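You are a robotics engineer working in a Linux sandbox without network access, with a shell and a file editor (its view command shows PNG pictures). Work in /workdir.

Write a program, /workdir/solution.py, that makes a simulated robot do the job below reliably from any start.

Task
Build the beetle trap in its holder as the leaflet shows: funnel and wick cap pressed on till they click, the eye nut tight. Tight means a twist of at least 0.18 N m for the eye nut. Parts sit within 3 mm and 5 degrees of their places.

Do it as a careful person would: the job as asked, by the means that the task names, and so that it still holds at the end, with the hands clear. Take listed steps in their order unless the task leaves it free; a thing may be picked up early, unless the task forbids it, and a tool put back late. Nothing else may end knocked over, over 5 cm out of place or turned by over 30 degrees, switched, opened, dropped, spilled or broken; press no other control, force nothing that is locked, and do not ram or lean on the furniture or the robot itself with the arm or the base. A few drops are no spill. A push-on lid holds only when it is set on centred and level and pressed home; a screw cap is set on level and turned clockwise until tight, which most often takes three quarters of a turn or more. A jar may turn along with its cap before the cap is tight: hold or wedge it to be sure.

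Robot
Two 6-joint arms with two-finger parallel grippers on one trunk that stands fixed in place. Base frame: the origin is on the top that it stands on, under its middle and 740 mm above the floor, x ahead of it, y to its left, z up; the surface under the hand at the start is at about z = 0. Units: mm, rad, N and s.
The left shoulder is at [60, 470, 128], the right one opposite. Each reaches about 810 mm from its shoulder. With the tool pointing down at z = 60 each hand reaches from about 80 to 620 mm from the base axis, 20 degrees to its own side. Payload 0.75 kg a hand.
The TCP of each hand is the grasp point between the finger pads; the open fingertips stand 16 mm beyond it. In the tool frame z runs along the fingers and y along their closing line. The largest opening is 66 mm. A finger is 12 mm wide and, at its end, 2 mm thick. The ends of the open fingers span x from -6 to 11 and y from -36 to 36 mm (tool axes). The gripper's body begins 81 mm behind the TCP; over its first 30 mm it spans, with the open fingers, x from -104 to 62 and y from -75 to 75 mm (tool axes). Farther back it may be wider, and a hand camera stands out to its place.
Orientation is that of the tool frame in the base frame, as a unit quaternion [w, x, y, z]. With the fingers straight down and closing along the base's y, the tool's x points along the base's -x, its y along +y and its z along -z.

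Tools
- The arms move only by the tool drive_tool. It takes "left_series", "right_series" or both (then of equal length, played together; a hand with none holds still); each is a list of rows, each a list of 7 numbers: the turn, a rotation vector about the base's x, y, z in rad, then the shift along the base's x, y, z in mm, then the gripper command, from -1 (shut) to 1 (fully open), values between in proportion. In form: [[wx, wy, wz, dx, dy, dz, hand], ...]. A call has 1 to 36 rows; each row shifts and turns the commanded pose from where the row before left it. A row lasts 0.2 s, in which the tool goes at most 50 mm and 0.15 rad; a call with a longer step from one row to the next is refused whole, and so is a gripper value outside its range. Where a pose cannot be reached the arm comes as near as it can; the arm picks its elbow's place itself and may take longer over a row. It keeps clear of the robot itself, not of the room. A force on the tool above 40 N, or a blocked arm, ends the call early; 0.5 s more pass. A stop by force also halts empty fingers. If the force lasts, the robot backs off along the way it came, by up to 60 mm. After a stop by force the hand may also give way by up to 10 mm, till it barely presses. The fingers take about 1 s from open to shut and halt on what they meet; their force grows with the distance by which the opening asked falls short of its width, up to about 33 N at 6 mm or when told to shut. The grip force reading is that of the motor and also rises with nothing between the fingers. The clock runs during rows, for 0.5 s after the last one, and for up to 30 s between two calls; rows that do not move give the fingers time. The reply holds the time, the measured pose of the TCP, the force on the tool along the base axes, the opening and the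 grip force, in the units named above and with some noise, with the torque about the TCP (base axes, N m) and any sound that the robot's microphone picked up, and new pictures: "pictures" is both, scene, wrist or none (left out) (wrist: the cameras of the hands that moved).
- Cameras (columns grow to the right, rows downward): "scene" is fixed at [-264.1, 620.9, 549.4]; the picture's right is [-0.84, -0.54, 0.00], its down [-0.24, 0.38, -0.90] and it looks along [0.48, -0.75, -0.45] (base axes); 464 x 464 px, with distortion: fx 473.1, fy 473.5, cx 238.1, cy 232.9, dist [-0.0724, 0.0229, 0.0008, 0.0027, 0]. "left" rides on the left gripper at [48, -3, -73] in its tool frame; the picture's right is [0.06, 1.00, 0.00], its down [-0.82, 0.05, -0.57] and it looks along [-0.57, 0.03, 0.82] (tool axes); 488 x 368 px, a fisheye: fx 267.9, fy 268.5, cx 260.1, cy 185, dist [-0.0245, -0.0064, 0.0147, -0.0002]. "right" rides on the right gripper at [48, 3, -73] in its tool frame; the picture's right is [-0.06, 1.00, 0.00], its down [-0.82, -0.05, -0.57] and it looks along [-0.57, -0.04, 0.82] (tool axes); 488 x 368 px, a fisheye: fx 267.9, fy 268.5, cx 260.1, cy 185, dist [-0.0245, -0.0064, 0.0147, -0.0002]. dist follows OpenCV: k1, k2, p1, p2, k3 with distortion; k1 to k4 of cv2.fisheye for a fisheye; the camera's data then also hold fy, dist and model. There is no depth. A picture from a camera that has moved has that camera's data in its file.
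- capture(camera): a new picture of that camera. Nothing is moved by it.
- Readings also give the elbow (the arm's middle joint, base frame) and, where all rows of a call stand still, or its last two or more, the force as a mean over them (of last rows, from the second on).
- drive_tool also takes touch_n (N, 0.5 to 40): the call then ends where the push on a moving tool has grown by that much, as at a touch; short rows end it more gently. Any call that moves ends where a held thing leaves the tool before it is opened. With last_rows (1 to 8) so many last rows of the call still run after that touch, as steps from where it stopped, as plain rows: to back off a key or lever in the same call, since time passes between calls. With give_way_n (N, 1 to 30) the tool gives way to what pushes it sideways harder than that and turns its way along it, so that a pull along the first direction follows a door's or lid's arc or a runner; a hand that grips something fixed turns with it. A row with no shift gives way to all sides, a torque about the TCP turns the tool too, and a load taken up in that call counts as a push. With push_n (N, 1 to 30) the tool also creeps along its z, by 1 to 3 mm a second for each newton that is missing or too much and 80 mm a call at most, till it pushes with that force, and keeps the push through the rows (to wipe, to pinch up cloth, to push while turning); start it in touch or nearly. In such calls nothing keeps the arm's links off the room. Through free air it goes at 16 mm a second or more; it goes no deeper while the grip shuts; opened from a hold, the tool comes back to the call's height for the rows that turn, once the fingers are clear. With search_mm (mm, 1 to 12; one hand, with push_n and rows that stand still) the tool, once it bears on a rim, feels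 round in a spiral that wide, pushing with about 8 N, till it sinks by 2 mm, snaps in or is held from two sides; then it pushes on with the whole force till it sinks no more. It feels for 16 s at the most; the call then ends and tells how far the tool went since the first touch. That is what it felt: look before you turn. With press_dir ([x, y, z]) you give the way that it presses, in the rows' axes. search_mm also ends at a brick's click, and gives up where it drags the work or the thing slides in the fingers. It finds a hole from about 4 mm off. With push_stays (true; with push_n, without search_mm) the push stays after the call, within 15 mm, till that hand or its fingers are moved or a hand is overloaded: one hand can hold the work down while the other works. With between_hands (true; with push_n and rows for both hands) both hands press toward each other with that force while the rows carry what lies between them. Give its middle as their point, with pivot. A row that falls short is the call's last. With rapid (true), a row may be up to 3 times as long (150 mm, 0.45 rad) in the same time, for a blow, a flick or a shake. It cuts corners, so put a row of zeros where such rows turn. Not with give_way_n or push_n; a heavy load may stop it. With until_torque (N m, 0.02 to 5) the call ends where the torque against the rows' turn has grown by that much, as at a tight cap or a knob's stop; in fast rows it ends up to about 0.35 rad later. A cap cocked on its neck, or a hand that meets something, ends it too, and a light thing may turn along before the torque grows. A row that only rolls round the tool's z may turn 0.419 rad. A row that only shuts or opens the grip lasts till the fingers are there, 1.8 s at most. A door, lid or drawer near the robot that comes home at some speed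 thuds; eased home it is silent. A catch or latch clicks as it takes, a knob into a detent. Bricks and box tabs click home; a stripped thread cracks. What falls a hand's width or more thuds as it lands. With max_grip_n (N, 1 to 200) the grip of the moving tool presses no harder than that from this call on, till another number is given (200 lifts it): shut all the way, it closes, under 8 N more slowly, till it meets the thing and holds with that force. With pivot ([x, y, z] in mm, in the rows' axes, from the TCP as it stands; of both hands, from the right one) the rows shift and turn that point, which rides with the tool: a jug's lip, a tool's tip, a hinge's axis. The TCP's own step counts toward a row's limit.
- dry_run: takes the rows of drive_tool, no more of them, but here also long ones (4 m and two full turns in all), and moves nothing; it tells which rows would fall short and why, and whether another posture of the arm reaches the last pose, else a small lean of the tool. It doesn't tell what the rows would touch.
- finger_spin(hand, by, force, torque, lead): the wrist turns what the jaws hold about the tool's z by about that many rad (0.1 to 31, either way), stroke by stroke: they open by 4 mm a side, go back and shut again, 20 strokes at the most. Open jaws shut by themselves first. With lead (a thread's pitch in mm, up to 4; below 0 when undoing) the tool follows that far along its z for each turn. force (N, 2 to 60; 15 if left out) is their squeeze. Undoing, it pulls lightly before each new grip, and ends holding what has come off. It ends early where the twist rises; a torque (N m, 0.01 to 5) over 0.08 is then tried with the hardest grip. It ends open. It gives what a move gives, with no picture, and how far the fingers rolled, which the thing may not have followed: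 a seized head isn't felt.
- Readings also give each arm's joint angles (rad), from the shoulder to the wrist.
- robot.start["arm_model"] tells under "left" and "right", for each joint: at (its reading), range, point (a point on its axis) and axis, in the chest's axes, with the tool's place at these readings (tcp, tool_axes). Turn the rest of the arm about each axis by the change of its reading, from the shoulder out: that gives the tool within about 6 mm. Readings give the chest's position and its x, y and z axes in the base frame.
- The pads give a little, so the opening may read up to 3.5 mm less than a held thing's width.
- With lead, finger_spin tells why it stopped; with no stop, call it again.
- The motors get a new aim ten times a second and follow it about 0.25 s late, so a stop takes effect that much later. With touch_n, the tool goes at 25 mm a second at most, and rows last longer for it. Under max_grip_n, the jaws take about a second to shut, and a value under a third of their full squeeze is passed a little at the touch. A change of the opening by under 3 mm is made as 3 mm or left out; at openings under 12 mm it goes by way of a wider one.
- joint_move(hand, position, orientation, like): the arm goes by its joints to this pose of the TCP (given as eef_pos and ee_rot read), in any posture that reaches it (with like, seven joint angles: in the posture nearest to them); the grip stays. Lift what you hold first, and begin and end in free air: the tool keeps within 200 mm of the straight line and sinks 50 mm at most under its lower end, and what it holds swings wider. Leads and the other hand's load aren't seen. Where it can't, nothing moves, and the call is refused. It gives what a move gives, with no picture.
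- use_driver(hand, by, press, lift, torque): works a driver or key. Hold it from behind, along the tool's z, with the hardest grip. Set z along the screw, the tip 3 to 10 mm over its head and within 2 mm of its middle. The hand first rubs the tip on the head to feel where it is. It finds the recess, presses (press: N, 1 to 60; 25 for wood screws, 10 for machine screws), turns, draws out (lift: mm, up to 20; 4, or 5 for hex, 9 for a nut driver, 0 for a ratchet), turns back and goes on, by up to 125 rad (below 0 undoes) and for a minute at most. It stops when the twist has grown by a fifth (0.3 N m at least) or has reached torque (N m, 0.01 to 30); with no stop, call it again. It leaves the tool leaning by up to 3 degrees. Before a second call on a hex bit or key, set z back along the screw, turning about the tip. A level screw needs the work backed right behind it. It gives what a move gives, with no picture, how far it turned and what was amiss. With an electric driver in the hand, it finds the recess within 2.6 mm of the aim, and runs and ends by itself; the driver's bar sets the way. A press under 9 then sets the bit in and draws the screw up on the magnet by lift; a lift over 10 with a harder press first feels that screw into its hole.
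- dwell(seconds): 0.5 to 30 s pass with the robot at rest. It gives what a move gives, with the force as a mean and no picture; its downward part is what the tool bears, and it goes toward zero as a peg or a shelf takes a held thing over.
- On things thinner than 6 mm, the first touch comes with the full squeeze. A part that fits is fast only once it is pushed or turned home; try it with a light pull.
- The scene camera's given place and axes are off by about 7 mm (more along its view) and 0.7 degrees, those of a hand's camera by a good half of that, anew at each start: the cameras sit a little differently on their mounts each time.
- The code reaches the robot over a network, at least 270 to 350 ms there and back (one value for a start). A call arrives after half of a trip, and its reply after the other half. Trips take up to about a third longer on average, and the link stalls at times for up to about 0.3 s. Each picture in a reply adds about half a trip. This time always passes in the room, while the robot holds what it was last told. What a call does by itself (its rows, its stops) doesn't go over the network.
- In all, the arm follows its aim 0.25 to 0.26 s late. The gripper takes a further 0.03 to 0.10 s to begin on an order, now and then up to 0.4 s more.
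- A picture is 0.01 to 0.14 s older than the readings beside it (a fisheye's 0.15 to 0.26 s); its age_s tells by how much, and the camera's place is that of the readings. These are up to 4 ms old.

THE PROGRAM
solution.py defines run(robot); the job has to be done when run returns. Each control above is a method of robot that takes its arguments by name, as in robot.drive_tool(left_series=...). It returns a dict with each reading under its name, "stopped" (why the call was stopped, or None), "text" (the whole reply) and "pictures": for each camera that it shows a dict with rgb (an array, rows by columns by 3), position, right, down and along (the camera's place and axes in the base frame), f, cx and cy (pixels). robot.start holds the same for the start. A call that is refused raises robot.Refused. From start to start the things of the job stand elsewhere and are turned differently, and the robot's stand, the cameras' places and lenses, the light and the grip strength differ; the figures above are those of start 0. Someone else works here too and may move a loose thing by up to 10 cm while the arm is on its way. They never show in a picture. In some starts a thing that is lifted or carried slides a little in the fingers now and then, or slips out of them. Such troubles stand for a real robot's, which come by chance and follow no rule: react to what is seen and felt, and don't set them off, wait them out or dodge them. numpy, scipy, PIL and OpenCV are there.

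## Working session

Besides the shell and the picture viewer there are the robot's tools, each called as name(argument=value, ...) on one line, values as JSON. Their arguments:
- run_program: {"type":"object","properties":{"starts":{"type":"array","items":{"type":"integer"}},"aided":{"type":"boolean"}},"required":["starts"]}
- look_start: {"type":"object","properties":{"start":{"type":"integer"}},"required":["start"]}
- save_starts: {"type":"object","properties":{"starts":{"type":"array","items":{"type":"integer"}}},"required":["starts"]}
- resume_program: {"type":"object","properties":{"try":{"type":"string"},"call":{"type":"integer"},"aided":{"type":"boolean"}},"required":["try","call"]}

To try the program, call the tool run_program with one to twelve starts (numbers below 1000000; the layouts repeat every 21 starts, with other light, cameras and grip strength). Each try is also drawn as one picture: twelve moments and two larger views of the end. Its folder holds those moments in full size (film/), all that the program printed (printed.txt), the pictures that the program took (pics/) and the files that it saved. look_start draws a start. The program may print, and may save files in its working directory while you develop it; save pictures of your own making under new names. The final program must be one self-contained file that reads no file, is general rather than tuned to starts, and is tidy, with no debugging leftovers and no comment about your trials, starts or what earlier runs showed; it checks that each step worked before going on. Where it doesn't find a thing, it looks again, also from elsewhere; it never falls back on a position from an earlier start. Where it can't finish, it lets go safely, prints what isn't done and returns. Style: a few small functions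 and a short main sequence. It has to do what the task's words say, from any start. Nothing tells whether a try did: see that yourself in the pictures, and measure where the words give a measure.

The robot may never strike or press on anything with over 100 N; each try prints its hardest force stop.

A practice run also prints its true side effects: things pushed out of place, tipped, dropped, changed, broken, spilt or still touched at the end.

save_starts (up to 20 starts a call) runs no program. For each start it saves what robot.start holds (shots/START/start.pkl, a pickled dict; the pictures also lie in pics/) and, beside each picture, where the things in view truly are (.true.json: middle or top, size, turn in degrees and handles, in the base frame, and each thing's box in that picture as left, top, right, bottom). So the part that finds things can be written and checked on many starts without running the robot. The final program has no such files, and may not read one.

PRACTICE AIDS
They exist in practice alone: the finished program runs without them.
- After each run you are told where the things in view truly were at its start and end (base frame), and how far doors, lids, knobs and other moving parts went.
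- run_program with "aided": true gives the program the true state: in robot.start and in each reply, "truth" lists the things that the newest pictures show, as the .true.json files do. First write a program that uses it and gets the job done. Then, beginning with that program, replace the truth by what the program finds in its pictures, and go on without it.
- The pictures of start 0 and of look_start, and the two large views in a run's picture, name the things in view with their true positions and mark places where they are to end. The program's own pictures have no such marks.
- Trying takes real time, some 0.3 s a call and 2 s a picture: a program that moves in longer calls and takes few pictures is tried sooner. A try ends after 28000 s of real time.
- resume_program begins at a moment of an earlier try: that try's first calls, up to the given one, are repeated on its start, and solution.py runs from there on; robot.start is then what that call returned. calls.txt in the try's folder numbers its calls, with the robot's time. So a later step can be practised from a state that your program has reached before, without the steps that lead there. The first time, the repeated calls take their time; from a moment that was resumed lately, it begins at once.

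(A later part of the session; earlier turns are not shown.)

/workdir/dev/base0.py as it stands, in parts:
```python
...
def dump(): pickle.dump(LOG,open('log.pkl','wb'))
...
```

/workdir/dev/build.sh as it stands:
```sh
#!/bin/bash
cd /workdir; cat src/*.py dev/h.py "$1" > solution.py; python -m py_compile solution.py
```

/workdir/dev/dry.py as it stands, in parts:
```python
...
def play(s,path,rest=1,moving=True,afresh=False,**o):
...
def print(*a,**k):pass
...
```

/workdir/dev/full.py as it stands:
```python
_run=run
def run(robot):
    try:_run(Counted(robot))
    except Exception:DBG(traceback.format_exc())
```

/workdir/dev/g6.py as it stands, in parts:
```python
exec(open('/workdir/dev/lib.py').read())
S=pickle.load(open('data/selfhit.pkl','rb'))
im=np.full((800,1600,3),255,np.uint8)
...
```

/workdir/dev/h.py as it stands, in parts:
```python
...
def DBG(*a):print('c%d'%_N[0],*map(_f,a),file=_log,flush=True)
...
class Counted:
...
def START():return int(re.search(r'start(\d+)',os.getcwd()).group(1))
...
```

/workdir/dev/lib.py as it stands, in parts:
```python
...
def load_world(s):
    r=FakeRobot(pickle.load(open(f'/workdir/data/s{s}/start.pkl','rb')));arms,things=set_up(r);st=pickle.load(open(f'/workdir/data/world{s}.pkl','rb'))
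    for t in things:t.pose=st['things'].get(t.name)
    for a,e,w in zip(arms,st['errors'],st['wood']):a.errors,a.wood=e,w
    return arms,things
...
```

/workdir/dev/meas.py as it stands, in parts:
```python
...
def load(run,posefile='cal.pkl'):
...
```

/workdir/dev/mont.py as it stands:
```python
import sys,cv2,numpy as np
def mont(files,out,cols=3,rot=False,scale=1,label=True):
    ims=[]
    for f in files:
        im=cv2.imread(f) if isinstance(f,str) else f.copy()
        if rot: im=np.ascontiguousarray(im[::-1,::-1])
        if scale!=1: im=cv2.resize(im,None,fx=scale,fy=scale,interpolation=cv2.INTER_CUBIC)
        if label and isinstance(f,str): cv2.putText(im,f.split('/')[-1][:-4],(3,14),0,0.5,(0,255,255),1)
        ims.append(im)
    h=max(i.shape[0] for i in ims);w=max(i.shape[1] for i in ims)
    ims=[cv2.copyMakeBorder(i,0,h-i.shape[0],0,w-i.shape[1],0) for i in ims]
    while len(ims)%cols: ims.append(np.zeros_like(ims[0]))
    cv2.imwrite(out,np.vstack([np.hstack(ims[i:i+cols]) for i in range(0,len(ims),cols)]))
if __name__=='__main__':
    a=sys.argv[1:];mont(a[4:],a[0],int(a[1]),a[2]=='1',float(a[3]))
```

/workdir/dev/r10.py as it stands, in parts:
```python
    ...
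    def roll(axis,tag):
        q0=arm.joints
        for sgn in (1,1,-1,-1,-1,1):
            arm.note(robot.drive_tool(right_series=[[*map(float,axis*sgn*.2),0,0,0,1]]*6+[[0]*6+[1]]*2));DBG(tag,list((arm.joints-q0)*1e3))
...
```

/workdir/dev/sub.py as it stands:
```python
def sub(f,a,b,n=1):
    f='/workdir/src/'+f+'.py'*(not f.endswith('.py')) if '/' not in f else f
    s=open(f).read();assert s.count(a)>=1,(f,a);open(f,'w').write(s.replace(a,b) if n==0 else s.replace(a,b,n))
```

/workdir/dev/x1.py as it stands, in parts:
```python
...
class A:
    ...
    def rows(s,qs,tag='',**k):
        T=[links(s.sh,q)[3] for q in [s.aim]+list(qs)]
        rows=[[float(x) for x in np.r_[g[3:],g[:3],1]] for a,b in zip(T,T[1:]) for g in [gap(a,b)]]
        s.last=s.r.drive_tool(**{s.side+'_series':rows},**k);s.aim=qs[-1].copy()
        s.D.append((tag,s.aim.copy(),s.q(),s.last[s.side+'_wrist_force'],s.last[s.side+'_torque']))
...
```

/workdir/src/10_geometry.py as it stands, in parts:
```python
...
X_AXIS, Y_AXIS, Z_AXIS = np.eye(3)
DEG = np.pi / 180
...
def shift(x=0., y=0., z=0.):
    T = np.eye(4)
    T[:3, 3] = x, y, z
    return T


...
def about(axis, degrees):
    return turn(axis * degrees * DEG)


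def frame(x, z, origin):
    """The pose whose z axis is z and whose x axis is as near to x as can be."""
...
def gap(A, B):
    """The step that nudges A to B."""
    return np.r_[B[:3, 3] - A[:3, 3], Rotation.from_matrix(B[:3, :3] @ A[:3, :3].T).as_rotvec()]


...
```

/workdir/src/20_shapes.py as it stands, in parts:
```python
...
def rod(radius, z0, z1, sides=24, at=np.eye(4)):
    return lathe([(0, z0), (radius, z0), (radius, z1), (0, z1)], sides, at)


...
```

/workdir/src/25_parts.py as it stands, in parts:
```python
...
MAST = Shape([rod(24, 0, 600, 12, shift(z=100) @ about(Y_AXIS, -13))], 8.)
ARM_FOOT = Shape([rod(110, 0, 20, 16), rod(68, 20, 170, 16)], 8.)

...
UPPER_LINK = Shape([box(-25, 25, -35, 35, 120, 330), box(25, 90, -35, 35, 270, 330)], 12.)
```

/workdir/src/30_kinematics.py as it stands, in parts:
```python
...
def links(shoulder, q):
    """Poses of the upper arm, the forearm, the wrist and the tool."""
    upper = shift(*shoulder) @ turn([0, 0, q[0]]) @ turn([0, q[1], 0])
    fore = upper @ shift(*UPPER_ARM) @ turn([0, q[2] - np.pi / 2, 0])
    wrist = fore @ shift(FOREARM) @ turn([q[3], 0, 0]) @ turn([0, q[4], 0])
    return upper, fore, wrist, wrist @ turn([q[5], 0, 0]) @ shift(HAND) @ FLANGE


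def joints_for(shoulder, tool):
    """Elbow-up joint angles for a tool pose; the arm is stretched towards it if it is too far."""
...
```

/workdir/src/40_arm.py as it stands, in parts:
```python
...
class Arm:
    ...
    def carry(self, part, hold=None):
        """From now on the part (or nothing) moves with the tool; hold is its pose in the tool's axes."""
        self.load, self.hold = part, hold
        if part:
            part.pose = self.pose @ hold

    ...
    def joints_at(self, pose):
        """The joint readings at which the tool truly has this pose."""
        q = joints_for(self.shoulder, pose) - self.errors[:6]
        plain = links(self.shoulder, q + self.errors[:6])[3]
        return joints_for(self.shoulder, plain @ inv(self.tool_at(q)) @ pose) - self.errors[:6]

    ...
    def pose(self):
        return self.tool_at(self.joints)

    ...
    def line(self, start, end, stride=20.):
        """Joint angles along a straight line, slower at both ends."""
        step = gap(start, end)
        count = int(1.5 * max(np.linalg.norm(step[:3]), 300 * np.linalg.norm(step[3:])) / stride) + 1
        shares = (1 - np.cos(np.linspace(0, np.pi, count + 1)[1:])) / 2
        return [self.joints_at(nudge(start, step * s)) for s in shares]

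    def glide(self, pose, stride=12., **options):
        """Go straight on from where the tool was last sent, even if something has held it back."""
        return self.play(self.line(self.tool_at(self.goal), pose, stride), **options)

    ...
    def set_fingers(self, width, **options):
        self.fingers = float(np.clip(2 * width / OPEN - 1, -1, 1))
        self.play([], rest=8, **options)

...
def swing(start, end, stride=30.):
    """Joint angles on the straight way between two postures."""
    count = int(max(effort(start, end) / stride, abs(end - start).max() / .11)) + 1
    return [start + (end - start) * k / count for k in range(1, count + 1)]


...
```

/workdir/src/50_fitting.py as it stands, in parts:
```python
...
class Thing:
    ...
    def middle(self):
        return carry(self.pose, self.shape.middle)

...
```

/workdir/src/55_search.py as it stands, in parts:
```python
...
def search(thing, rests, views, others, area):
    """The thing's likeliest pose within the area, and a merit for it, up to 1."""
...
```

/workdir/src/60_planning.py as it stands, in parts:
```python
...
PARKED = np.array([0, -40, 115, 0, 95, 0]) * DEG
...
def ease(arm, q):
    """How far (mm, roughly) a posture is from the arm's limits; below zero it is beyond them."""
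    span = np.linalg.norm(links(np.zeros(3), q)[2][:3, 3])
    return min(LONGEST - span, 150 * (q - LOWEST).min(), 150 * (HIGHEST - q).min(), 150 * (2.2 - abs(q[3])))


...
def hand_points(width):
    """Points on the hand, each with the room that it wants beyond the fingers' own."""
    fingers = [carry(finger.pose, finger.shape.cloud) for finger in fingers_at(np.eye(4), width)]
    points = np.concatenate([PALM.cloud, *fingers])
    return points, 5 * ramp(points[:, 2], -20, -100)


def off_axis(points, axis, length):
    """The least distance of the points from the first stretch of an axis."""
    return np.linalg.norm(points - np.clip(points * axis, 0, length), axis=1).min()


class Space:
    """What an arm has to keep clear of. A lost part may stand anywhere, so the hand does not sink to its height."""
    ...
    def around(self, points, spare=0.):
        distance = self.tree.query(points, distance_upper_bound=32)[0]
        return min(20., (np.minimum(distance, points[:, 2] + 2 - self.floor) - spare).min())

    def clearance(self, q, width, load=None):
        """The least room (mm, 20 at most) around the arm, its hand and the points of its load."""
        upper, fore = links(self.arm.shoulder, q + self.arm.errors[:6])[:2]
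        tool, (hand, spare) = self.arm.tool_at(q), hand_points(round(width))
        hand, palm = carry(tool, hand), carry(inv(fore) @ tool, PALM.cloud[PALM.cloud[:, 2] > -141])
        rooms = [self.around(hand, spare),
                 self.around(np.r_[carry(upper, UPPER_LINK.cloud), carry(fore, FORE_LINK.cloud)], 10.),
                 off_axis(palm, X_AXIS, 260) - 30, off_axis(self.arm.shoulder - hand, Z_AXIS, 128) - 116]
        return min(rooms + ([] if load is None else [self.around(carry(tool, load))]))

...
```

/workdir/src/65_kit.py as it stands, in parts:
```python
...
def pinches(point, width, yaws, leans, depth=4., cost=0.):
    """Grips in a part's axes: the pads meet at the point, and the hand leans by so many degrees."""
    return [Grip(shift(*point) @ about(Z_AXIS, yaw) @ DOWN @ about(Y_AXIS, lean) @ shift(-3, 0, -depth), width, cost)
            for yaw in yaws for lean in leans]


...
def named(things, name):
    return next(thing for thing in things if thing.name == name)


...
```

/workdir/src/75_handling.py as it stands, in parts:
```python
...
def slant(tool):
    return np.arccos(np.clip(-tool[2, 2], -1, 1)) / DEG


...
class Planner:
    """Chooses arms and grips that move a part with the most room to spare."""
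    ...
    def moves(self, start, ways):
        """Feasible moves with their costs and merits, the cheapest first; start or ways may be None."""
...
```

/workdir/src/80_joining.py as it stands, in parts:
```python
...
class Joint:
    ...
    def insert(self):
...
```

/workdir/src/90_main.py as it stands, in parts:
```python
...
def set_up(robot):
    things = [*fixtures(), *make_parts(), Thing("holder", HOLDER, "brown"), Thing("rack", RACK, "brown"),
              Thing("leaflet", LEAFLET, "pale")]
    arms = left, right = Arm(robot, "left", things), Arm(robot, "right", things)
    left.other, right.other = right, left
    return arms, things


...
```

View /workdir/m.png

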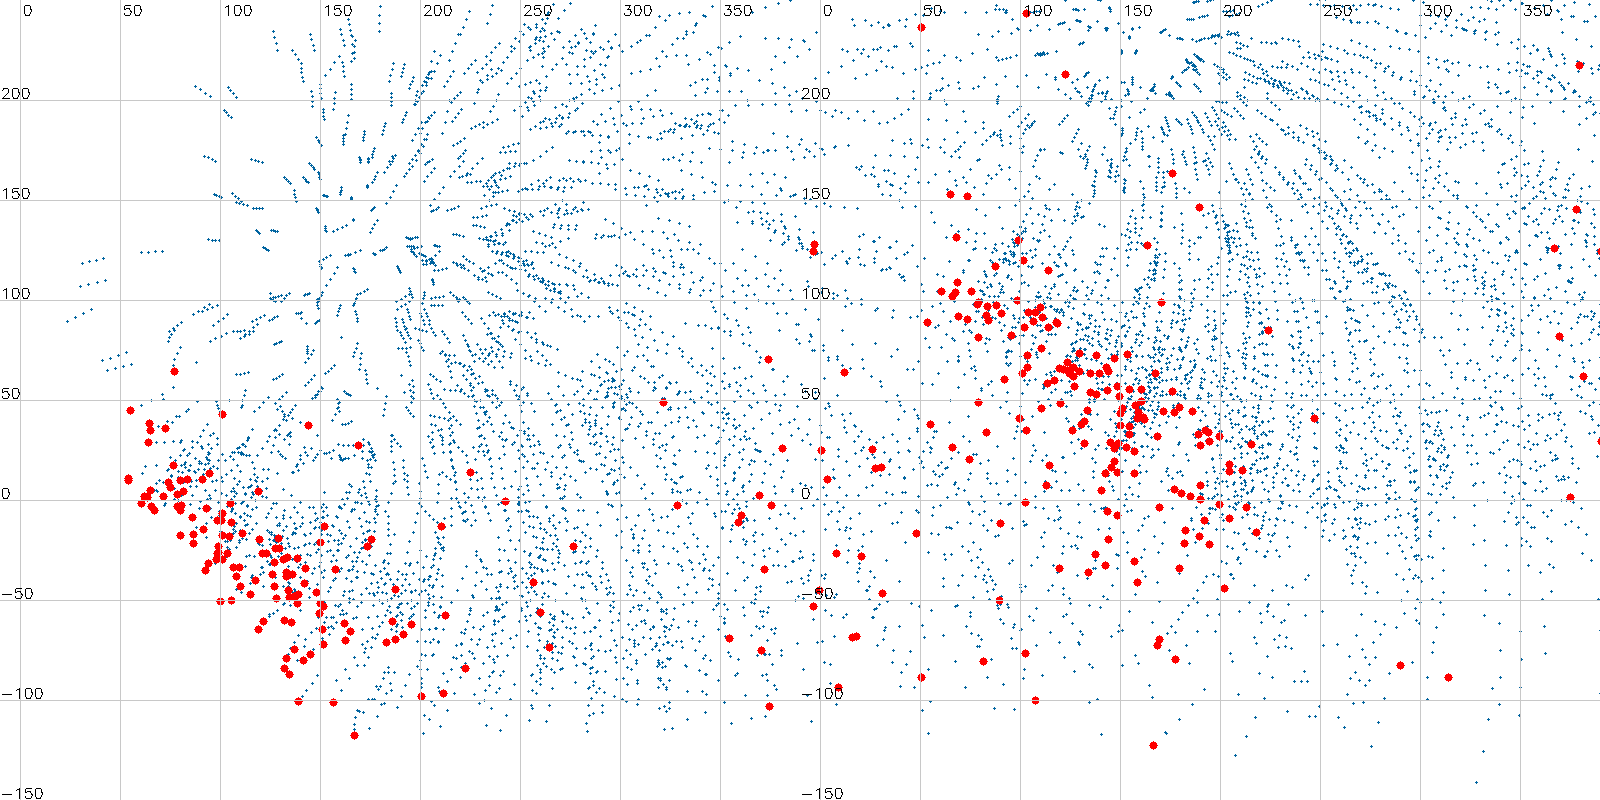

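```bash
cd /workdir && export OMP_NUM_THREADS=1 OPENBLAS_NUM_THREADS=1 && cat > dev/g7.py <<'E'
exec(open('/workdir/dev/lib.py').read())
from scipy.optimize import minimize
S=pickle.load(open('data/selfhit.pkl','rb'));H=hand_points(66)[0][::3]
P=[];F=[];Q=[];SD=[]
for side,q,w in S:
    T=links(np.zeros(3),q)[3];p=carry(T,H)
    if off_axis(-p,Z_AXIS,128)<170:P.append(p);F.append(bool(w));Q.append(q);SD.append(side=='left')
P=np.array(P,np.float32);F=np.array(F);Q=np.array(Q);SD=np.array(SD);print(len(F),F.sum())
r=np.hypot(P[...,0],P[...,1]);z=P[...,2]
# the region that no accepted hand point enters
im=np.full((700,1500,3),255,np.uint8)
Hs=H
for k,sel in enumerate((H[:,2]>-80,(H[:,2]<=-80)&(H[:,0]>-43)&(H[:,0]<43),(H[:,2]<=-70)&(abs(H[:,0])>43))):
    rr,zz=r[~F][:,sel].ravel(),z[~F][:,sel].ravel();x=(500*k+20+2*rr).astype(int);y=(400-2*zz).astype(int);ok=(rr<235)&(y>=0)&(y<700)
    im[y[ok],x[ok]]=(160,100,0)
    for R in range(0,250,50):cv2.line(im,(500*k+20+2*R,0),(500*k+20+2*R,800),(200,200,200));cv2.putText(im,str(R),(500*k+22+2*R,690),0,.5,(0,0,255))
    for Z in range(-150,250,50):cv2.line(im,(500*k,400-2*Z),(500*k+500,400-2*Z),(200,200,200));cv2.putText(im,str(Z),(500*k,398-2*Z),0,.5,(0,0,255))
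cv2.imwrite('m.png',im)
E
python dev/g7.py
```

```text
1701 128
```

View /workdir/m.png

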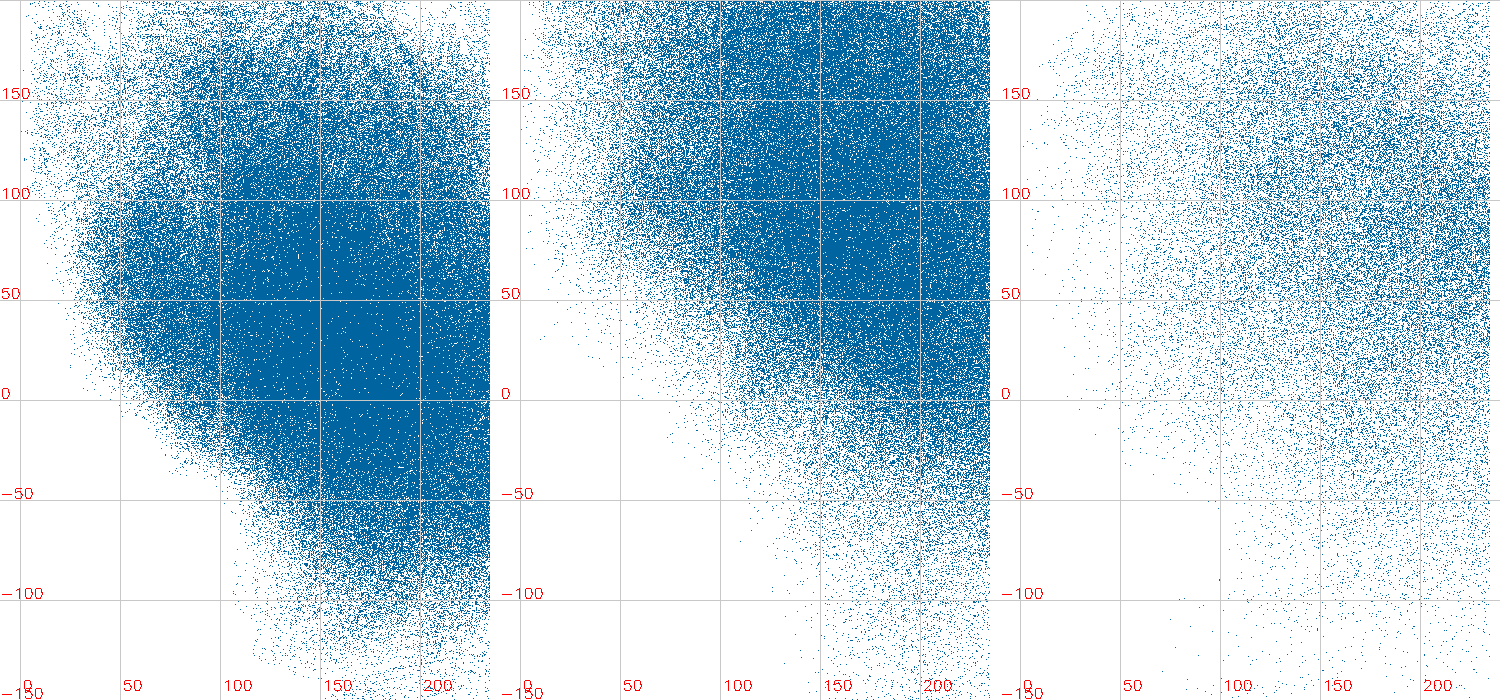

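```bash
cd /workdir && export OMP_NUM_THREADS=1 OPENBLAS_NUM_THREADS=1 && cat > dev/g8.py <<'E'
exec(open('/workdir/dev/g7.py').read().split('# the region')[0].replace('[::3]',''))
wing=H[:,0]<-45
def dist(p,hx0,hx1,hy,top,yaw):
    p=p@about(Z_AXIS,yaw)[:3,:3].astype(np.float32)
    d=np.stack([np.maximum(p[...,0]-hx1,-hx0-p[...,0]),abs(p[...,1])-hy,p[...,2]+128-top],-1)
    return (np.linalg.norm(np.maximum(d,0),axis=-1)+np.minimum(d.max(-1),0)).min(1)
for yaw in (0,15,30,45,60,75):
  for name,sel in (('all',H[:,0]<999),('nowing',~wing)):
    d=dist(P[:,sel],102,102,102,79,yaw)
    print(yaw,name,'failed',np.percentile(d[F],[10,50,90,95,98,100]).round(),'ok',np.percentile(d[~F],[0,.5,1,3,10]).round())
d=dist(P,102,102,102,79,0)
for i in np.argsort(-d*F)[:12]:print(SD[i],d[i].round(),(Q[i]/DEG).round())
E
python dev/g8.py
```

```text
1717 128
0 all failed [-12.   5.  33.  49.  71.  91.] ok [-32. -12.  -8.  -0.  11.]
0 nowing failed [-8.  7. 46. 63. 71. 91.] ok [-18.  -8.  -5.   2.  12.]
15 all failed [-15.   5.  35.  49.  71.  91.] ok [-32. -15. -10.  -1.  11.]
15 nowing failed [-9.  8. 40. 62. 71. 91.] ok [-19. -10.  -6.   1.  12.]
30 all failed [-14.   6.  35.  50.  71.  91.] ok [-36. -14. -10.  -3.  10.]
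30 nowing failed [-10.   9.  38.  61.  73.  91.] ok [-21. -11.  -8.  -1.  12.]
45 all failed [-13.   6.  35.  50.  71.  91.] ok [-45. -17. -15.  -3.  10.]
45 nowing failed [-9.  9. 41. 61. 73. 91.] ok [-23. -15. -10.  -0.  12.]
60 all failed [-12.   6.  35.  50.  71.  91.] ok [-47. -19. -12.  -4.  11.]
60 nowing failed [-9.  8. 42. 62. 71. 91.] ok [-26. -13.  -8.  -0.  13.]
75 all failed [-11.   4.  33.  50.  71.  91.] ok [-37. -14. -10.  -1.  10.]
75 nowing failed [-9.  7. 50. 62. 71. 91.] ok [-21. -10.  -6.   1.  11.]
False 91.0 [-53. -56. 141. -23. 111. -22.]
True 73.0 [-19. -40. 140.   9. 110.  40.]
True 73.0 [ 46. -55. 144. -16. 106. -49.]
True 69.0 [ 23. -40. 142.  16. 106.  38.]
True 64.0 [101. -46. 148.  31. 108.   4.]
True 53.0 [ 78. -56. 158. -48. 103. -33.]
True 53.0 [-55. -34. 141.  11. 108.  86.]
False 44.0 [ 89. -37. 146.  18.  99.  40.]
True 40.0 [102.  -9. 138.   1. 115. 120.]
True 36.0 [-41. -38. 146.  15. 100.  -2.]
True 35.0 [-40. -62. 152. -25.  96.  -8.]
True 35.0 [ 62. -55. 148.   1.  93. -59.]
```

```bash
cd /workdir && export OMP_NUM_THREADS=1 OPENBLAS_NUM_THREADS=1 && cat > dev/g9.py <<'E'
exec(open('/workdir/dev/g7.py').read().split('# the region')[0].replace('[::3]',''))
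spare=hand_points(66)[1]
def cyl(R,top):
    d=np.stack([r-R,z+128-top],-1)
    return (np.linalg.norm(np.maximum(d,0),axis=-1)+np.minimum(d.max(-1),0)-spare)
up=cyl(68,170).min(1);sel=up>12
for R,top in ((110,80),(115,85),(120,90)):
    D=cyl(R,top);d=D.min(1)
    print(R,top,'failed',np.sort(d[F&sel]).round()[::-1].astype(int),'ok',np.percentile(d[~F&sel],[0,.5,1,3,10]).round())
for i in np.argsort(-d*F*sel)[:8]:k=D[i].argmin();print(SD[i],d[i].round(),up[i].round(),(Q[i]/DEG).round(),H[k].round(),P[i,k].round())
E
python dev/g9.py
```

```text
1717 128
110 80 failed [  9   9   8   8   8   8   7   7   7   6   5   5   5   4   3   3   2   2   1   1   1   0   0   0  -1  -3  -3  -5  -5  -6  -6  -7 -11 -14 -15 -15 -20] ok [-23.  -9.  -4.   5.  16.]
115 85 failed [  4   3   3   3   3   3   2   2   2   1   0   0   0  -1  -2  -3  -3  -3  -4  -4  -4  -5  -5  -5  -7  -8  -8 -10 -10 -11 -11 -12 -16 -19 -20 -20 -25] ok [-28. -14.  -9.   0.  10.]
120 90 failed [ -1  -2  -2  -2  -2  -3  -3  -3  -4  -4  -5  -5  -5  -6  -7  -8  -8  -8  -9  -9  -9 -10 -10 -10 -12 -13 -13 -15 -15 -16 -16 -17 -21 -24 -25 -25 -30] ok [-33. -19. -14.  -5.   4.]
False 30.0 46.0 [-37. -28. 158. -47.  19.  42.] [ 66.   8. -94.] [ 106. -108.  -22.]
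True -8.0 -11.0 [  8. -56. 157. -20.  69.  -6.] [11. 37.  8.] [107. -22. -46.]
True -2.0 -7.0 [  8. -56. 155. -20.  70.  -6.] [ 7. 33. 11.] [115. -23. -40.]
True -0.0 -1.0 [  7. -55. 154. -19.  71.  -5.] [ 8. 33. 16.] [118. -22. -38.]
True 6.0 4.0 [  7. -55. 153. -18.  71.  -5.] [ 8. 33. 16.] [120. -21. -32.]
False 109.0 31.0 [-122.  -51.  131.    4.  101.   99.] [-0. 33. 16.] [ -60. -114.   70.]
False 111.0 32.0 [-118.  -50.  130.    4.  101.   96.] [-0. 33. 16.] [ -52. -121.   73.]
False 114.0 34.0 [-114.  -50.  130.    3.  101.   93.] [-0. 33. 16.] [ -44. -127.   75.]
```

```bash
cd /workdir && export OMP_NUM_THREADS=1 OPENBLAS_NUM_THREADS=1 && cat > /tmp/e3.py <<'E'
import sys;sys.path.insert(0,'dev')
from sub import sub
sub('25_parts','rod(110, 0, 20, 16), rod(68, 20, 170, 16)], 8.)','rod(118, 0, 88), rod(76, 88, 175)], 5.)')
sub('60_planning','''def off_axis(points, axis, length):
    """The least distance of the points from the first stretch of an axis."""
    return np.linalg.norm(points - np.clip(points * axis, 0, length), axis=1).min()


''','')
sub('60_planning','''off_axis(palm, X_AXIS, 260) - 30, off_axis(self.arm.shoulder - hand, Z_AXIS, 128) - 116]''','''np.linalg.norm(palm - np.clip(palm * X_AXIS, 0, 260), axis=1).min() - 30]''')
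E
python /tmp/e3.py; cat > /tmp/t2.py <<'E'
exec(open('/workdir/dev/lib.py').read())
for s in eval(sys.argv[1]):
    arms,things=load_world(s);out=[]
    for name in ('nut','vial','cap','strainer','jar','roof','funnel'):
        part=named(things,name)
        if part.pose is None:continue
        r=np.linalg.norm(part.middle[:2]-arms[1].shoulder[:2])
        if r<230:out.append('%s r%d pick%d'%(name,r,len(list(Planner(arms,part).moves(part.pose,None)))))
    print(s,*out,flush=True)
a=arms[1];print([round(Space(a).clearance(np.array([0,x,90,0,90,0])*DEG,66)) for x in (-90,-60,-30,0,30)],[round(Space(a,extra=()).around(carry(links(a.shoulder,np.array([0,x,90,0,90,0])*DEG)[0],UPPER_LINK.cloud),10)) for x in (-90,-60,-30,0,30,50,60,67)])
E
python /tmp/t2.py "range(0,21,2)" & python /tmp/t2.py "range(1,21,2)"; wait
```

```text
0 cap r196 pick50
1 nut r178 pick15 cap r191 pick45
2 cap r186 pick30
3 cap r151 pick15
4
5 cap r215 pick69
7
6 nut r182 pick12 cap r166 pick31
9 roof r201 pick93
8 nut r170 pick15 cap r134 pick0 funnel r227 pick24
10 nut r147 pick0
11 nut r168 pick12 cap r163 pick31
13 nut r158 pick0
15
12 cap r126 pick1 roof r203 pick93
17 nut r149 pick1
14 nut r214 pick27 roof r189 pick85
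19 nut r225 pick0 cap r184 pick24
[6, 20, 20, 20, 18] [5, 20, 20, 20, 20, 20, 20, 20]
16 nut r158 pick0
18 nut r147 pick0 cap r156 pick19 strainer r206 pick73
20 roof r211 pick96
[5, 20, 20, 20, 20] [5, 20, 20, 20, 20, 20, 20, 20]
```

```bash
cd /workdir && cat > dev/y4.py <<'E'
def run(robot):
    try:
        robot=Counted(robot);arms,things=set_up(robot);rng=np.random.default_rng(START());out=[]
        for a in arms:a.glide(shift(z=max(0.,300-a.pose[2,3]))@a.pose)
        for a in arms[::-1]:a.play(swing(a.goal,PARKED))
        a=arms[1];a.set_fingers(66 if START()==27 else 33)
        while len(out)<600:
            h=rng.uniform(-60,130)*DEG;u=np.array([np.cos(h),np.sin(h),0]);z=rng.uniform(5,25) if rng.uniform()<.6 else rng.uniform(25,80)
            T=frame(rng.normal(size=3),rng.normal(size=3)*.4-Z_AXIS-.15*u,(60,-470,z))
            qs=[joints_for(a.shoulder,shift(*u*r)@T) for r in [280,255,235,220,210,200,*np.arange(192,110,-3.5)]]
            qs=list(itertools.takewhile(lambda q:ease(a,q)>0,qs))
            if len(qs)<14 or slant(T)>65:continue
            qs=np.r_[np.linspace(a.aim,qs[0],8)[1:-1],qs];T=links(a.shoulder,a.aim)[3];rows=[]
            for q in qs:
                N=links(a.shoulder,q)[3];rows.append([*map(float,np.roll(gap(T,N),3)),a.fingers]);T=N
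            try:out.append((a.width,qs,robot.dry_run(right_series=rows)['text']))
            except robot.Refused:pass
        pickle.dump(out,open('dry.pkl','wb'))
    except Exception:DBG(traceback.format_exc())
E
dev/build.sh dev/y4.py; cat dev/g3.py | head -20
```

```text
exec(open('/workdir/dev/lib.py').read())
D=sum((pickle.load(open(f'runs/035_start{s}/dry.pkl','rb')) for s in (27,29)),[])
arms,things=load_world(0);things[:]=fixtures()
for a in arms:a.errors*=0;a.read=links(a.shoulder,PARKED)[3]
S=[];why=collections.Counter()
for side,qs,t in D:
    m=re.search(r'\(row (\d+): ([^;]*)',t);n=int(m.group(1))-1 if m else len(qs);w=m and re.sub(r'[-\d.]+','#',m.group(2));why[w]+=1
    S+=[(side,q,0) for q in qs[max(0,n-4):n]]
    if m:S.append((side,qs[n],w))
print(why)
pickle.dump(S,open('data/selfhit.pkl','wb'))
trees={t.name:cKDTree(carry(t.pose,t.shape.cloud)) for t in things};sp={a:Space(a) for a in arms};rows=[]
for side,q,w in S:
    a=arms[side=='right'];u,f,wr,T=links(a.shoulder,q);hand=carry(T,hand_points(66)[0]);link=np.r_[carry(f,FORE_LINK.cloud),carry(u,UPPER_LINK.cloud)]
    ot=cKDTree(np.concatenate([carry(t.pose,t.shape.cloud) for t in a.other.body()])) if side not in trees else trees[side];trees[side]=ot
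    d=[min(99,trees[k].query(P,distance_upper_bound=99)[0].min()) for k,P in ((side+' foot',hand),('mast foot',hand),('mast',hand),('mast',link),(side,np.r_[hand,link]))]
    d.append(min(99,cKDTree(carry(u,UPPER_LINK.cloud)).query(hand,distance_upper_bound=99)[0].min()))
    rows.append((w,sp[a].clearance(q,66),d,q))
for k,n in enumerate('foot mastfoot mast mast-link other upper'.split()):
    sel=[(r[2][k],bool(r[0])) for r in rows if np.argmin(r[2])==k and r[2][k]<99]
```

run_program(starts=[27,29])

```text
start 27: the program ran to its end; ended at 247 s after 605 calls; force stops 0; side effects: none; picture: runs/036_start27/film.png
truly, at the start (base frame, mm): catch jar middle [166.0, -38.0, 38.0], turned 152.0 degrees; drain strainer middle [437.0, -287.0, 29.0], turned 54.0 degrees; trap fin middle [337.0, 169.0, 70.0], turned 23.0 degrees; trap fin middle [355.0, 127.0, 70.0], turned 23.0 degrees; trap fin middle [372.0, 86.0, 70.0], turned 23.0 degrees; trap fin middle [390.0, 44.0, 70.0], turned 23.0 degrees; trap roof middle [367.0, -545.0, 12.0], turned -119.0 degrees; lure vial middle [453.0, -177.0, 30.0], turned -136.0 degrees; trap funnel middle [169.0, -208.0, 77.0], turned 144.0 degrees; eye nut middle [170.0, -326.0, 8.0], turned -142.0 degrees; wick cap middle [193.0, -566.0, 10.0], turned 110.0 degrees; trap leaflet middle [617.0, -174.0, 133.0], turned -95.0 degrees; fin rack middle [341.0, 97.0, 22.0], turned -67.0 degrees
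truly, at the end (base frame, mm): catch jar middle [166.0, -38.0, 38.0], turned 152.0 degrees; drain strainer middle [437.0, -287.0, 29.0], turned 54.0 degrees; trap fin middle [337.0, 169.0, 70.0], turned 23.0 degrees; trap fin middle [355.0, 127.0, 70.0], turned 23.0 degrees; trap fin middle [372.0, 86.0, 70.0], turned 23.0 degrees; trap fin middle [390.0, 44.0, 70.0], turned 23.0 degrees; trap roof middle [367.0, -545.0, 12.0], turned -119.0 degrees; lure vial middle [453.0, -177.0, 30.0], turned -136.0 degrees; trap funnel middle [169.0, -208.0, 77.0], turned 144.0 degrees; eye nut middle [170.0, -326.0, 8.0], turned -142.0 degrees; wick cap middle [193.0, -566.0, 10.0], turned 110.0 degrees

start 29: the program ran to its end; ended at 205 s after 605 calls; force stops 0; side effects: none; picture: runs/036_start29/film.png
truly, at the start (base frame, mm): catch jar middle [423.0, -53.0, 38.0], turned 56.0 degrees; drain strainer middle [410.0, 157.0, 29.0], turned -168.0 degrees; trap fin middle [241.0, 197.0, 70.0], turned 15.0 degrees; trap fin middle [252.0, 154.0, 70.0], turned 15.0 degrees; trap fin middle [264.0, 110.0, 70.0], turned 15.0 degrees; trap fin middle [275.0, 67.0, 70.0], turned 15.0 degrees; trap roof middle [340.0, -486.0, 12.0], turned -162.0 degrees; lure vial middle [156.0, -83.0, 30.0], turned -160.0 degrees; trap funnel middle [197.0, -283.0, 77.0], turned -76.0 degrees; eye nut middle [51.0, -299.0, 8.0], turned 80.0 degrees; wick cap middle [181.0, -400.0, 10.0], turned 101.0 degrees; trap leaflet middle [609.0, -192.0, 133.0], turned -100.0 degrees; fin rack middle [235.0, 126.0, 22.0], turned -75.0 degrees
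truly, at the end (base frame, mm): catch jar middle [423.0, -53.0, 38.0], turned 56.0 degrees; drain strainer middle [410.0, 157.0, 29.0], turned -168.0 degrees; trap fin middle [241.0, 197.0, 70.0], turned 15.0 degrees; trap fin middle [252.0, 154.0, 70.0], turned 15.0 degrees; trap fin middle [264.0, 110.0, 70.0], turned 15.0 degrees; trap fin middle [275.0, 67.0, 70.0], turned 15.0 degrees; trap roof middle [340.0, -486.0, 12.0], turned -162.0 degrees; lure vial middle [156.0, -83.0, 30.0], turned -160.0 degrees; trap funnel middle [197.0, -283.0, 77.0], turned -76.0 degrees; eye nut middle [51.0, -299.0, 8.0], turned 80.0 degrees; wick cap middle [181.0, -400.0, 10.0], turned 101.0 degrees; fin rack middle [235.0, 126.0, 22.0], turned -75.0 degrees
```

```bash
cd /workdir && export OMP_NUM_THREADS=1 OPENBLAS_NUM_THREADS=1 && cat > dev/g10.py <<'E'
exec(open('/workdir/dev/lib.py').read())
D=sum((pickle.load(open(f'runs/036_start{s}/dry.pkl','rb')) for s in (27,29)),[]);S=[];why=collections.Counter()
for w,qs,t in D:
    m=re.search(r'\(row (\d+): ([^;]*)',t);why[m and m.group(2)]+=1
    if m and int(m.group(1))>13:S.append((round(w),qs[int(m.group(1))-2]))
print(why,len(S));pickle.dump(S,open('data/selfhit2.pkl','wb'))
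im=np.full((700,1600,3),255,np.uint8)
for w,q in S:
    T=links(np.zeros(3),q)[3];H=hand_points(w)[0];P=carry(T,H)+[0,0,128];r=np.hypot(*P[:,:2].T)
    d=np.stack([r-105,P[:,2]-80],-1);k=(np.linalg.norm(np.maximum(d,0),axis=-1)+np.minimum(d.max(-1),0)).argmin()
    col=(0,160,0) if H[k,0]<-45 else (255,0,255) if H[k,2]<-73 else (0,0,255) if w>50 else (255,0,0)
    cv2.circle(im,(int(330+3*P[k,0]),int(400-2.6*P[k,1])),2,col,-1);cv2.circle(im,(int(500+6*r[k]),int(650-5*P[k,2])),2,col,-1)
for R in range(70,180,10):cv2.line(im,(500+6*R,0),(500+6*R,700),(200,200,200));cv2.putText(im,str(R),(502+6*R,690),0,.5,(0,0,0))
for Z in range(0,130,20):cv2.line(im,(900,650-5*Z),(1600,650-5*Z),(200,200,200));cv2.putText(im,str(Z),(870,650-5*Z),0,.5,(0,0,0))
cv2.circle(im,(330,400),4,(0,0,0));cv2.imwrite('m.png',im)
E
python dev/g10.py
```

```text
Counter({"the arm would meet the robot's body": 1178, None: 22}) 1026
```

View /workdir/m.png

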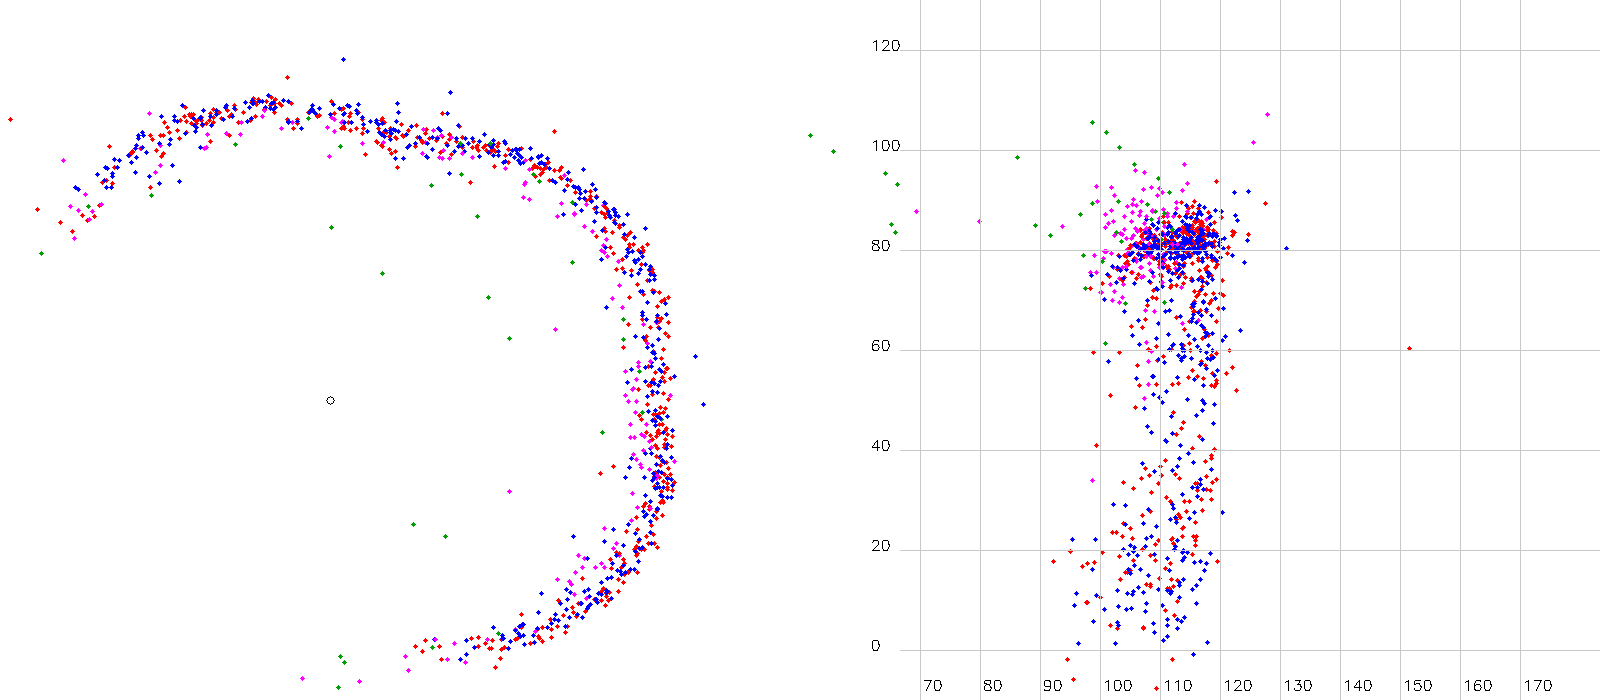

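```bash
cd /workdir && export OMP_NUM_THREADS=1 OPENBLAS_NUM_THREADS=1 && cat > /tmp/e4.py <<'E'
import sys;sys.path.insert(0,'dev')
from sub import sub
sub('25_parts','rod(118, 0, 88), rod(76, 88, 175)], 5.)','rod(110, 0, 20, 16), rod(68, 20, 170, 16)], 8.)')
sub('60_planning','''class Space:''','''def off_foot(q, width):
    """How far the hand is outside the column round the arm's foot that the robot itself keeps it out of."""
    hand = hand_points(round(width))[0]
    x, y, z = carry(links((0, 0, 128), q)[3], hand[hand[:, 0] > -45]).T
    return min(np.hypot(np.maximum(np.hypot(x, y) - radius, 0), np.maximum(z - top, 0)).min() - 12
               for radius, top in ((105, 76), (70, 170)))


class Space:''')
sub('60_planning','''        rooms = [self.around(hand, spare),''','''        rooms = [self.around(hand, spare), off_foot(q, width),''')
sub('65_kit','''             + pinches((0, 0, 9.5), 20., (90, 270), [*range(-130, -39, 5), *range(40, 131, 5)], 9.))''','''             + pinches((0, 0, 9.5), 20., (90, 270), [*range(-130, -39, 5), *range(40, 131, 5)], 9.)
             + pinches((0, 0, 9.5), 20., (70, 110, 250, 290), [*range(-120, -39, 10), *range(40, 121, 10)], 11., 3.))''')
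E
python /tmp/e4.py; cat > /tmp/t3.py <<'E'
exec(open('/workdir/dev/lib.py').read())
d=np.array([off_foot(q,w) for w,q in pickle.load(open('data/selfhit2.pkl','rb'))]);print('last ok rows',np.percentile(d,[1,10,50,90,97,99]))
S=pickle.load(open('data/selfhit.pkl','rb'));print(np.sort([round(off_foot(q,66)) for _,q,w in S if w and off_foot(q,66)<60])[::-1][:20])
E
python /tmp/t3.py; python /tmp/t2.py "(8,10,12,16,18)" & python /tmp/t2.py "(11,13,17,19)"; wait
```

```text
last ok rows [-12.   -12.    -3.7    2.39   7.65  18.84]
[44 42 37 19 18 12  7  6  3  1  1  1  1  1  0  0  0  0 -1 -1]
11 nut r168 pick23 cap r163 pick38
8 nut r170 pick23 cap r134 pick0 funnel r227 pick26
13 nut r158 pick30
10 nut r147 pick8
17 nut r149 pick16
12 cap r126 pick0 roof r203 pick99
19 nut r225 pick1 cap r184 pick25
[20, 20, 20, 20, 18] [20, 20, 20, 20, 20, 20, 20, 20]
16 nut r158 pick3
18 nut r147 pick2 cap r156 pick30 strainer r206 pick76
[20, 20, 20, 20, 12] [20, 20, 20, 20, 20, 20, 20, 20]
```

```bash
cd /workdir && export OMP_NUM_THREADS=1 OPENBLAS_NUM_THREADS=1 && cat > /tmp/t4.py <<'E'
exec(open('/workdir/dev/lib.py').read())
for s in (8,12):
    arms,things=load_world(s);part=named(things,'cap');a=arms[1];sp=Space(a,[part],alone=True);R=[]
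    for yaw in range(0,360,15):
      for lean in range(-50,51,5):
        g=pinches((0,0,8.5),22.,(yaw,),(lean,),11.)[0];T=part.pose@g.pose
        Q=[a.joints_at(P) for P in (shift(z=50)@T,T,T@shift(z=-35),T@shift(z=-70))]
        e=[ease(a,q) for q in Q];f=[off_foot(q,w) for q,w in zip(Q,(22,35,35,35))];c=[sp.clearance(q,w) for q,w in zip(Q,(22,35,35,35))]
        R.append((min(min(e)+3,*c),yaw,lean,np.round(e),np.round(f),np.round(c),(Q[1]/DEG).round()))
    print(part.middle,a.errors[:6]/DEG)
    for r in sorted(R,key=lambda r:-r[0])[:6]:print(*r)
E
python /tmp/t4.py
```

```text
[ 175.89 -401.46    9.48] [ 0.14  0.13  0.33 -2.9   1.23  5.11]
0.4477896357585083 165 -40 [ 8. -3.  0.  2.] [13.  6. 24. 41.] [13.  1. 11. 20.] [   2.    3.  144.   22.   69. -170.]
-0.4354229673695471 165 -35 [14.  3.  6.  7.] [11.  3. 19. 36.] [11. -0. 10. 20.] [   4.   -1.  146.   21.   66. -168.]
-1.085327465771206 345 35 [ 85.  77.  90. 105.] [11.  3. 20. 36.] [11. -1. 10. 20.] [  3.   0. 145.  21.  66.  12.]
-1.43697660936955 0 35 [ 92.  84.  98. 103.] [14. 10. 27. 44.] [13. -1.  5. 20.] [ 10.   2. 143.  16.  67.   7.]
-1.6636525134400717 150 -45 [14.  0.  4.  6.] [11. -2. 16. 33.] [11. -2. 16. 20.] [  -7.    5.  146.   27.   70. -169.]
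-1.6780988190241728 345 30 [81. 71. 84. 99.] [10. -1. 16. 31.] [10. -2.  9. 20.] [  5.  -4. 148.  20.  63.  14.]
[ 106.01 -352.02    9.5 ] [-0.03  0.32  0.3   1.54 -1.36 -0.64]
0.7101904018981742 0 25 [ 85.  75.  88. 103.] [ 1.  1. 16. 31.] [ 1.  1. 16. 20.] [ 70.  -5. 146.  -2.  65.  -2.]
0.2428524563011365 0 20 [80. 67. 81. 95.] [ 0.  1. 13. 25.] [ 0.  1. 13. 20.] [ 70. -10. 149.  -2.  62.  -2.]
-0.33632870710441143 0 30 [91. 82. 96. 99.] [ 1.  1. 19. 36.] [ 1. -0. 19. 20.] [ 70.  -1. 144.  -2.  69.  -1.]
-0.5085362634281836 345 30 [91. 81. 95. 99.] [-1. -0. 17. 35.] [-1. -0. 17. 15.] [ 63.  -1. 144.   2.  69.   4.]
-0.5838349783586096 345 25 [ 85.  74.  88. 103.] [-1. -0. 14. 29.] [-1. -0. 14. 16.] [ 64.  -6. 146.   2.  65.   5.]
-1.057817397646474 345 20 [79. 67. 80. 95.] [-1. -1. 11. 23.] [-1. -1. 11. 20.] [ 64. -10. 149.   2.  62.   5.]
```

```bash
cd /workdir && export OMP_NUM_THREADS=1 OPENBLAS_NUM_THREADS=1 && cat > /tmp/e5.py <<'E'
import sys;sys.path.insert(0,'dev')
from sub import sub
sub('25_parts','rod(110, 0, 20, 16)','rod(103, 0, 20, 16)')
sub('60_planning','''    """How far the hand is outside the column round the arm's foot that the robot itself keeps it out of."""''','''    """The robot keeps the hand some 10 mm from a column round the arm's foot; this is the room that is left."""''')
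sub('60_planning',''').min() - 12
''',''').min() / 2 - 2.5
''')
E
python /tmp/e5.py; python /tmp/t2.py "(8,10,12,16,18)"; dev/build.sh dev/full.py
```

```text
8 nut r170 pick24 cap r134 pick0 funnel r227 pick26
10 nut r147 pick14
12 cap r126 pick1 roof r203 pick104
16 nut r158 pick3
18 nut r147 pick4 cap r156 pick43 strainer r206 pick78
[20, 20, 20, 20, 12] [20, 20, 20, 20, 20, 20, 20, 20]
```

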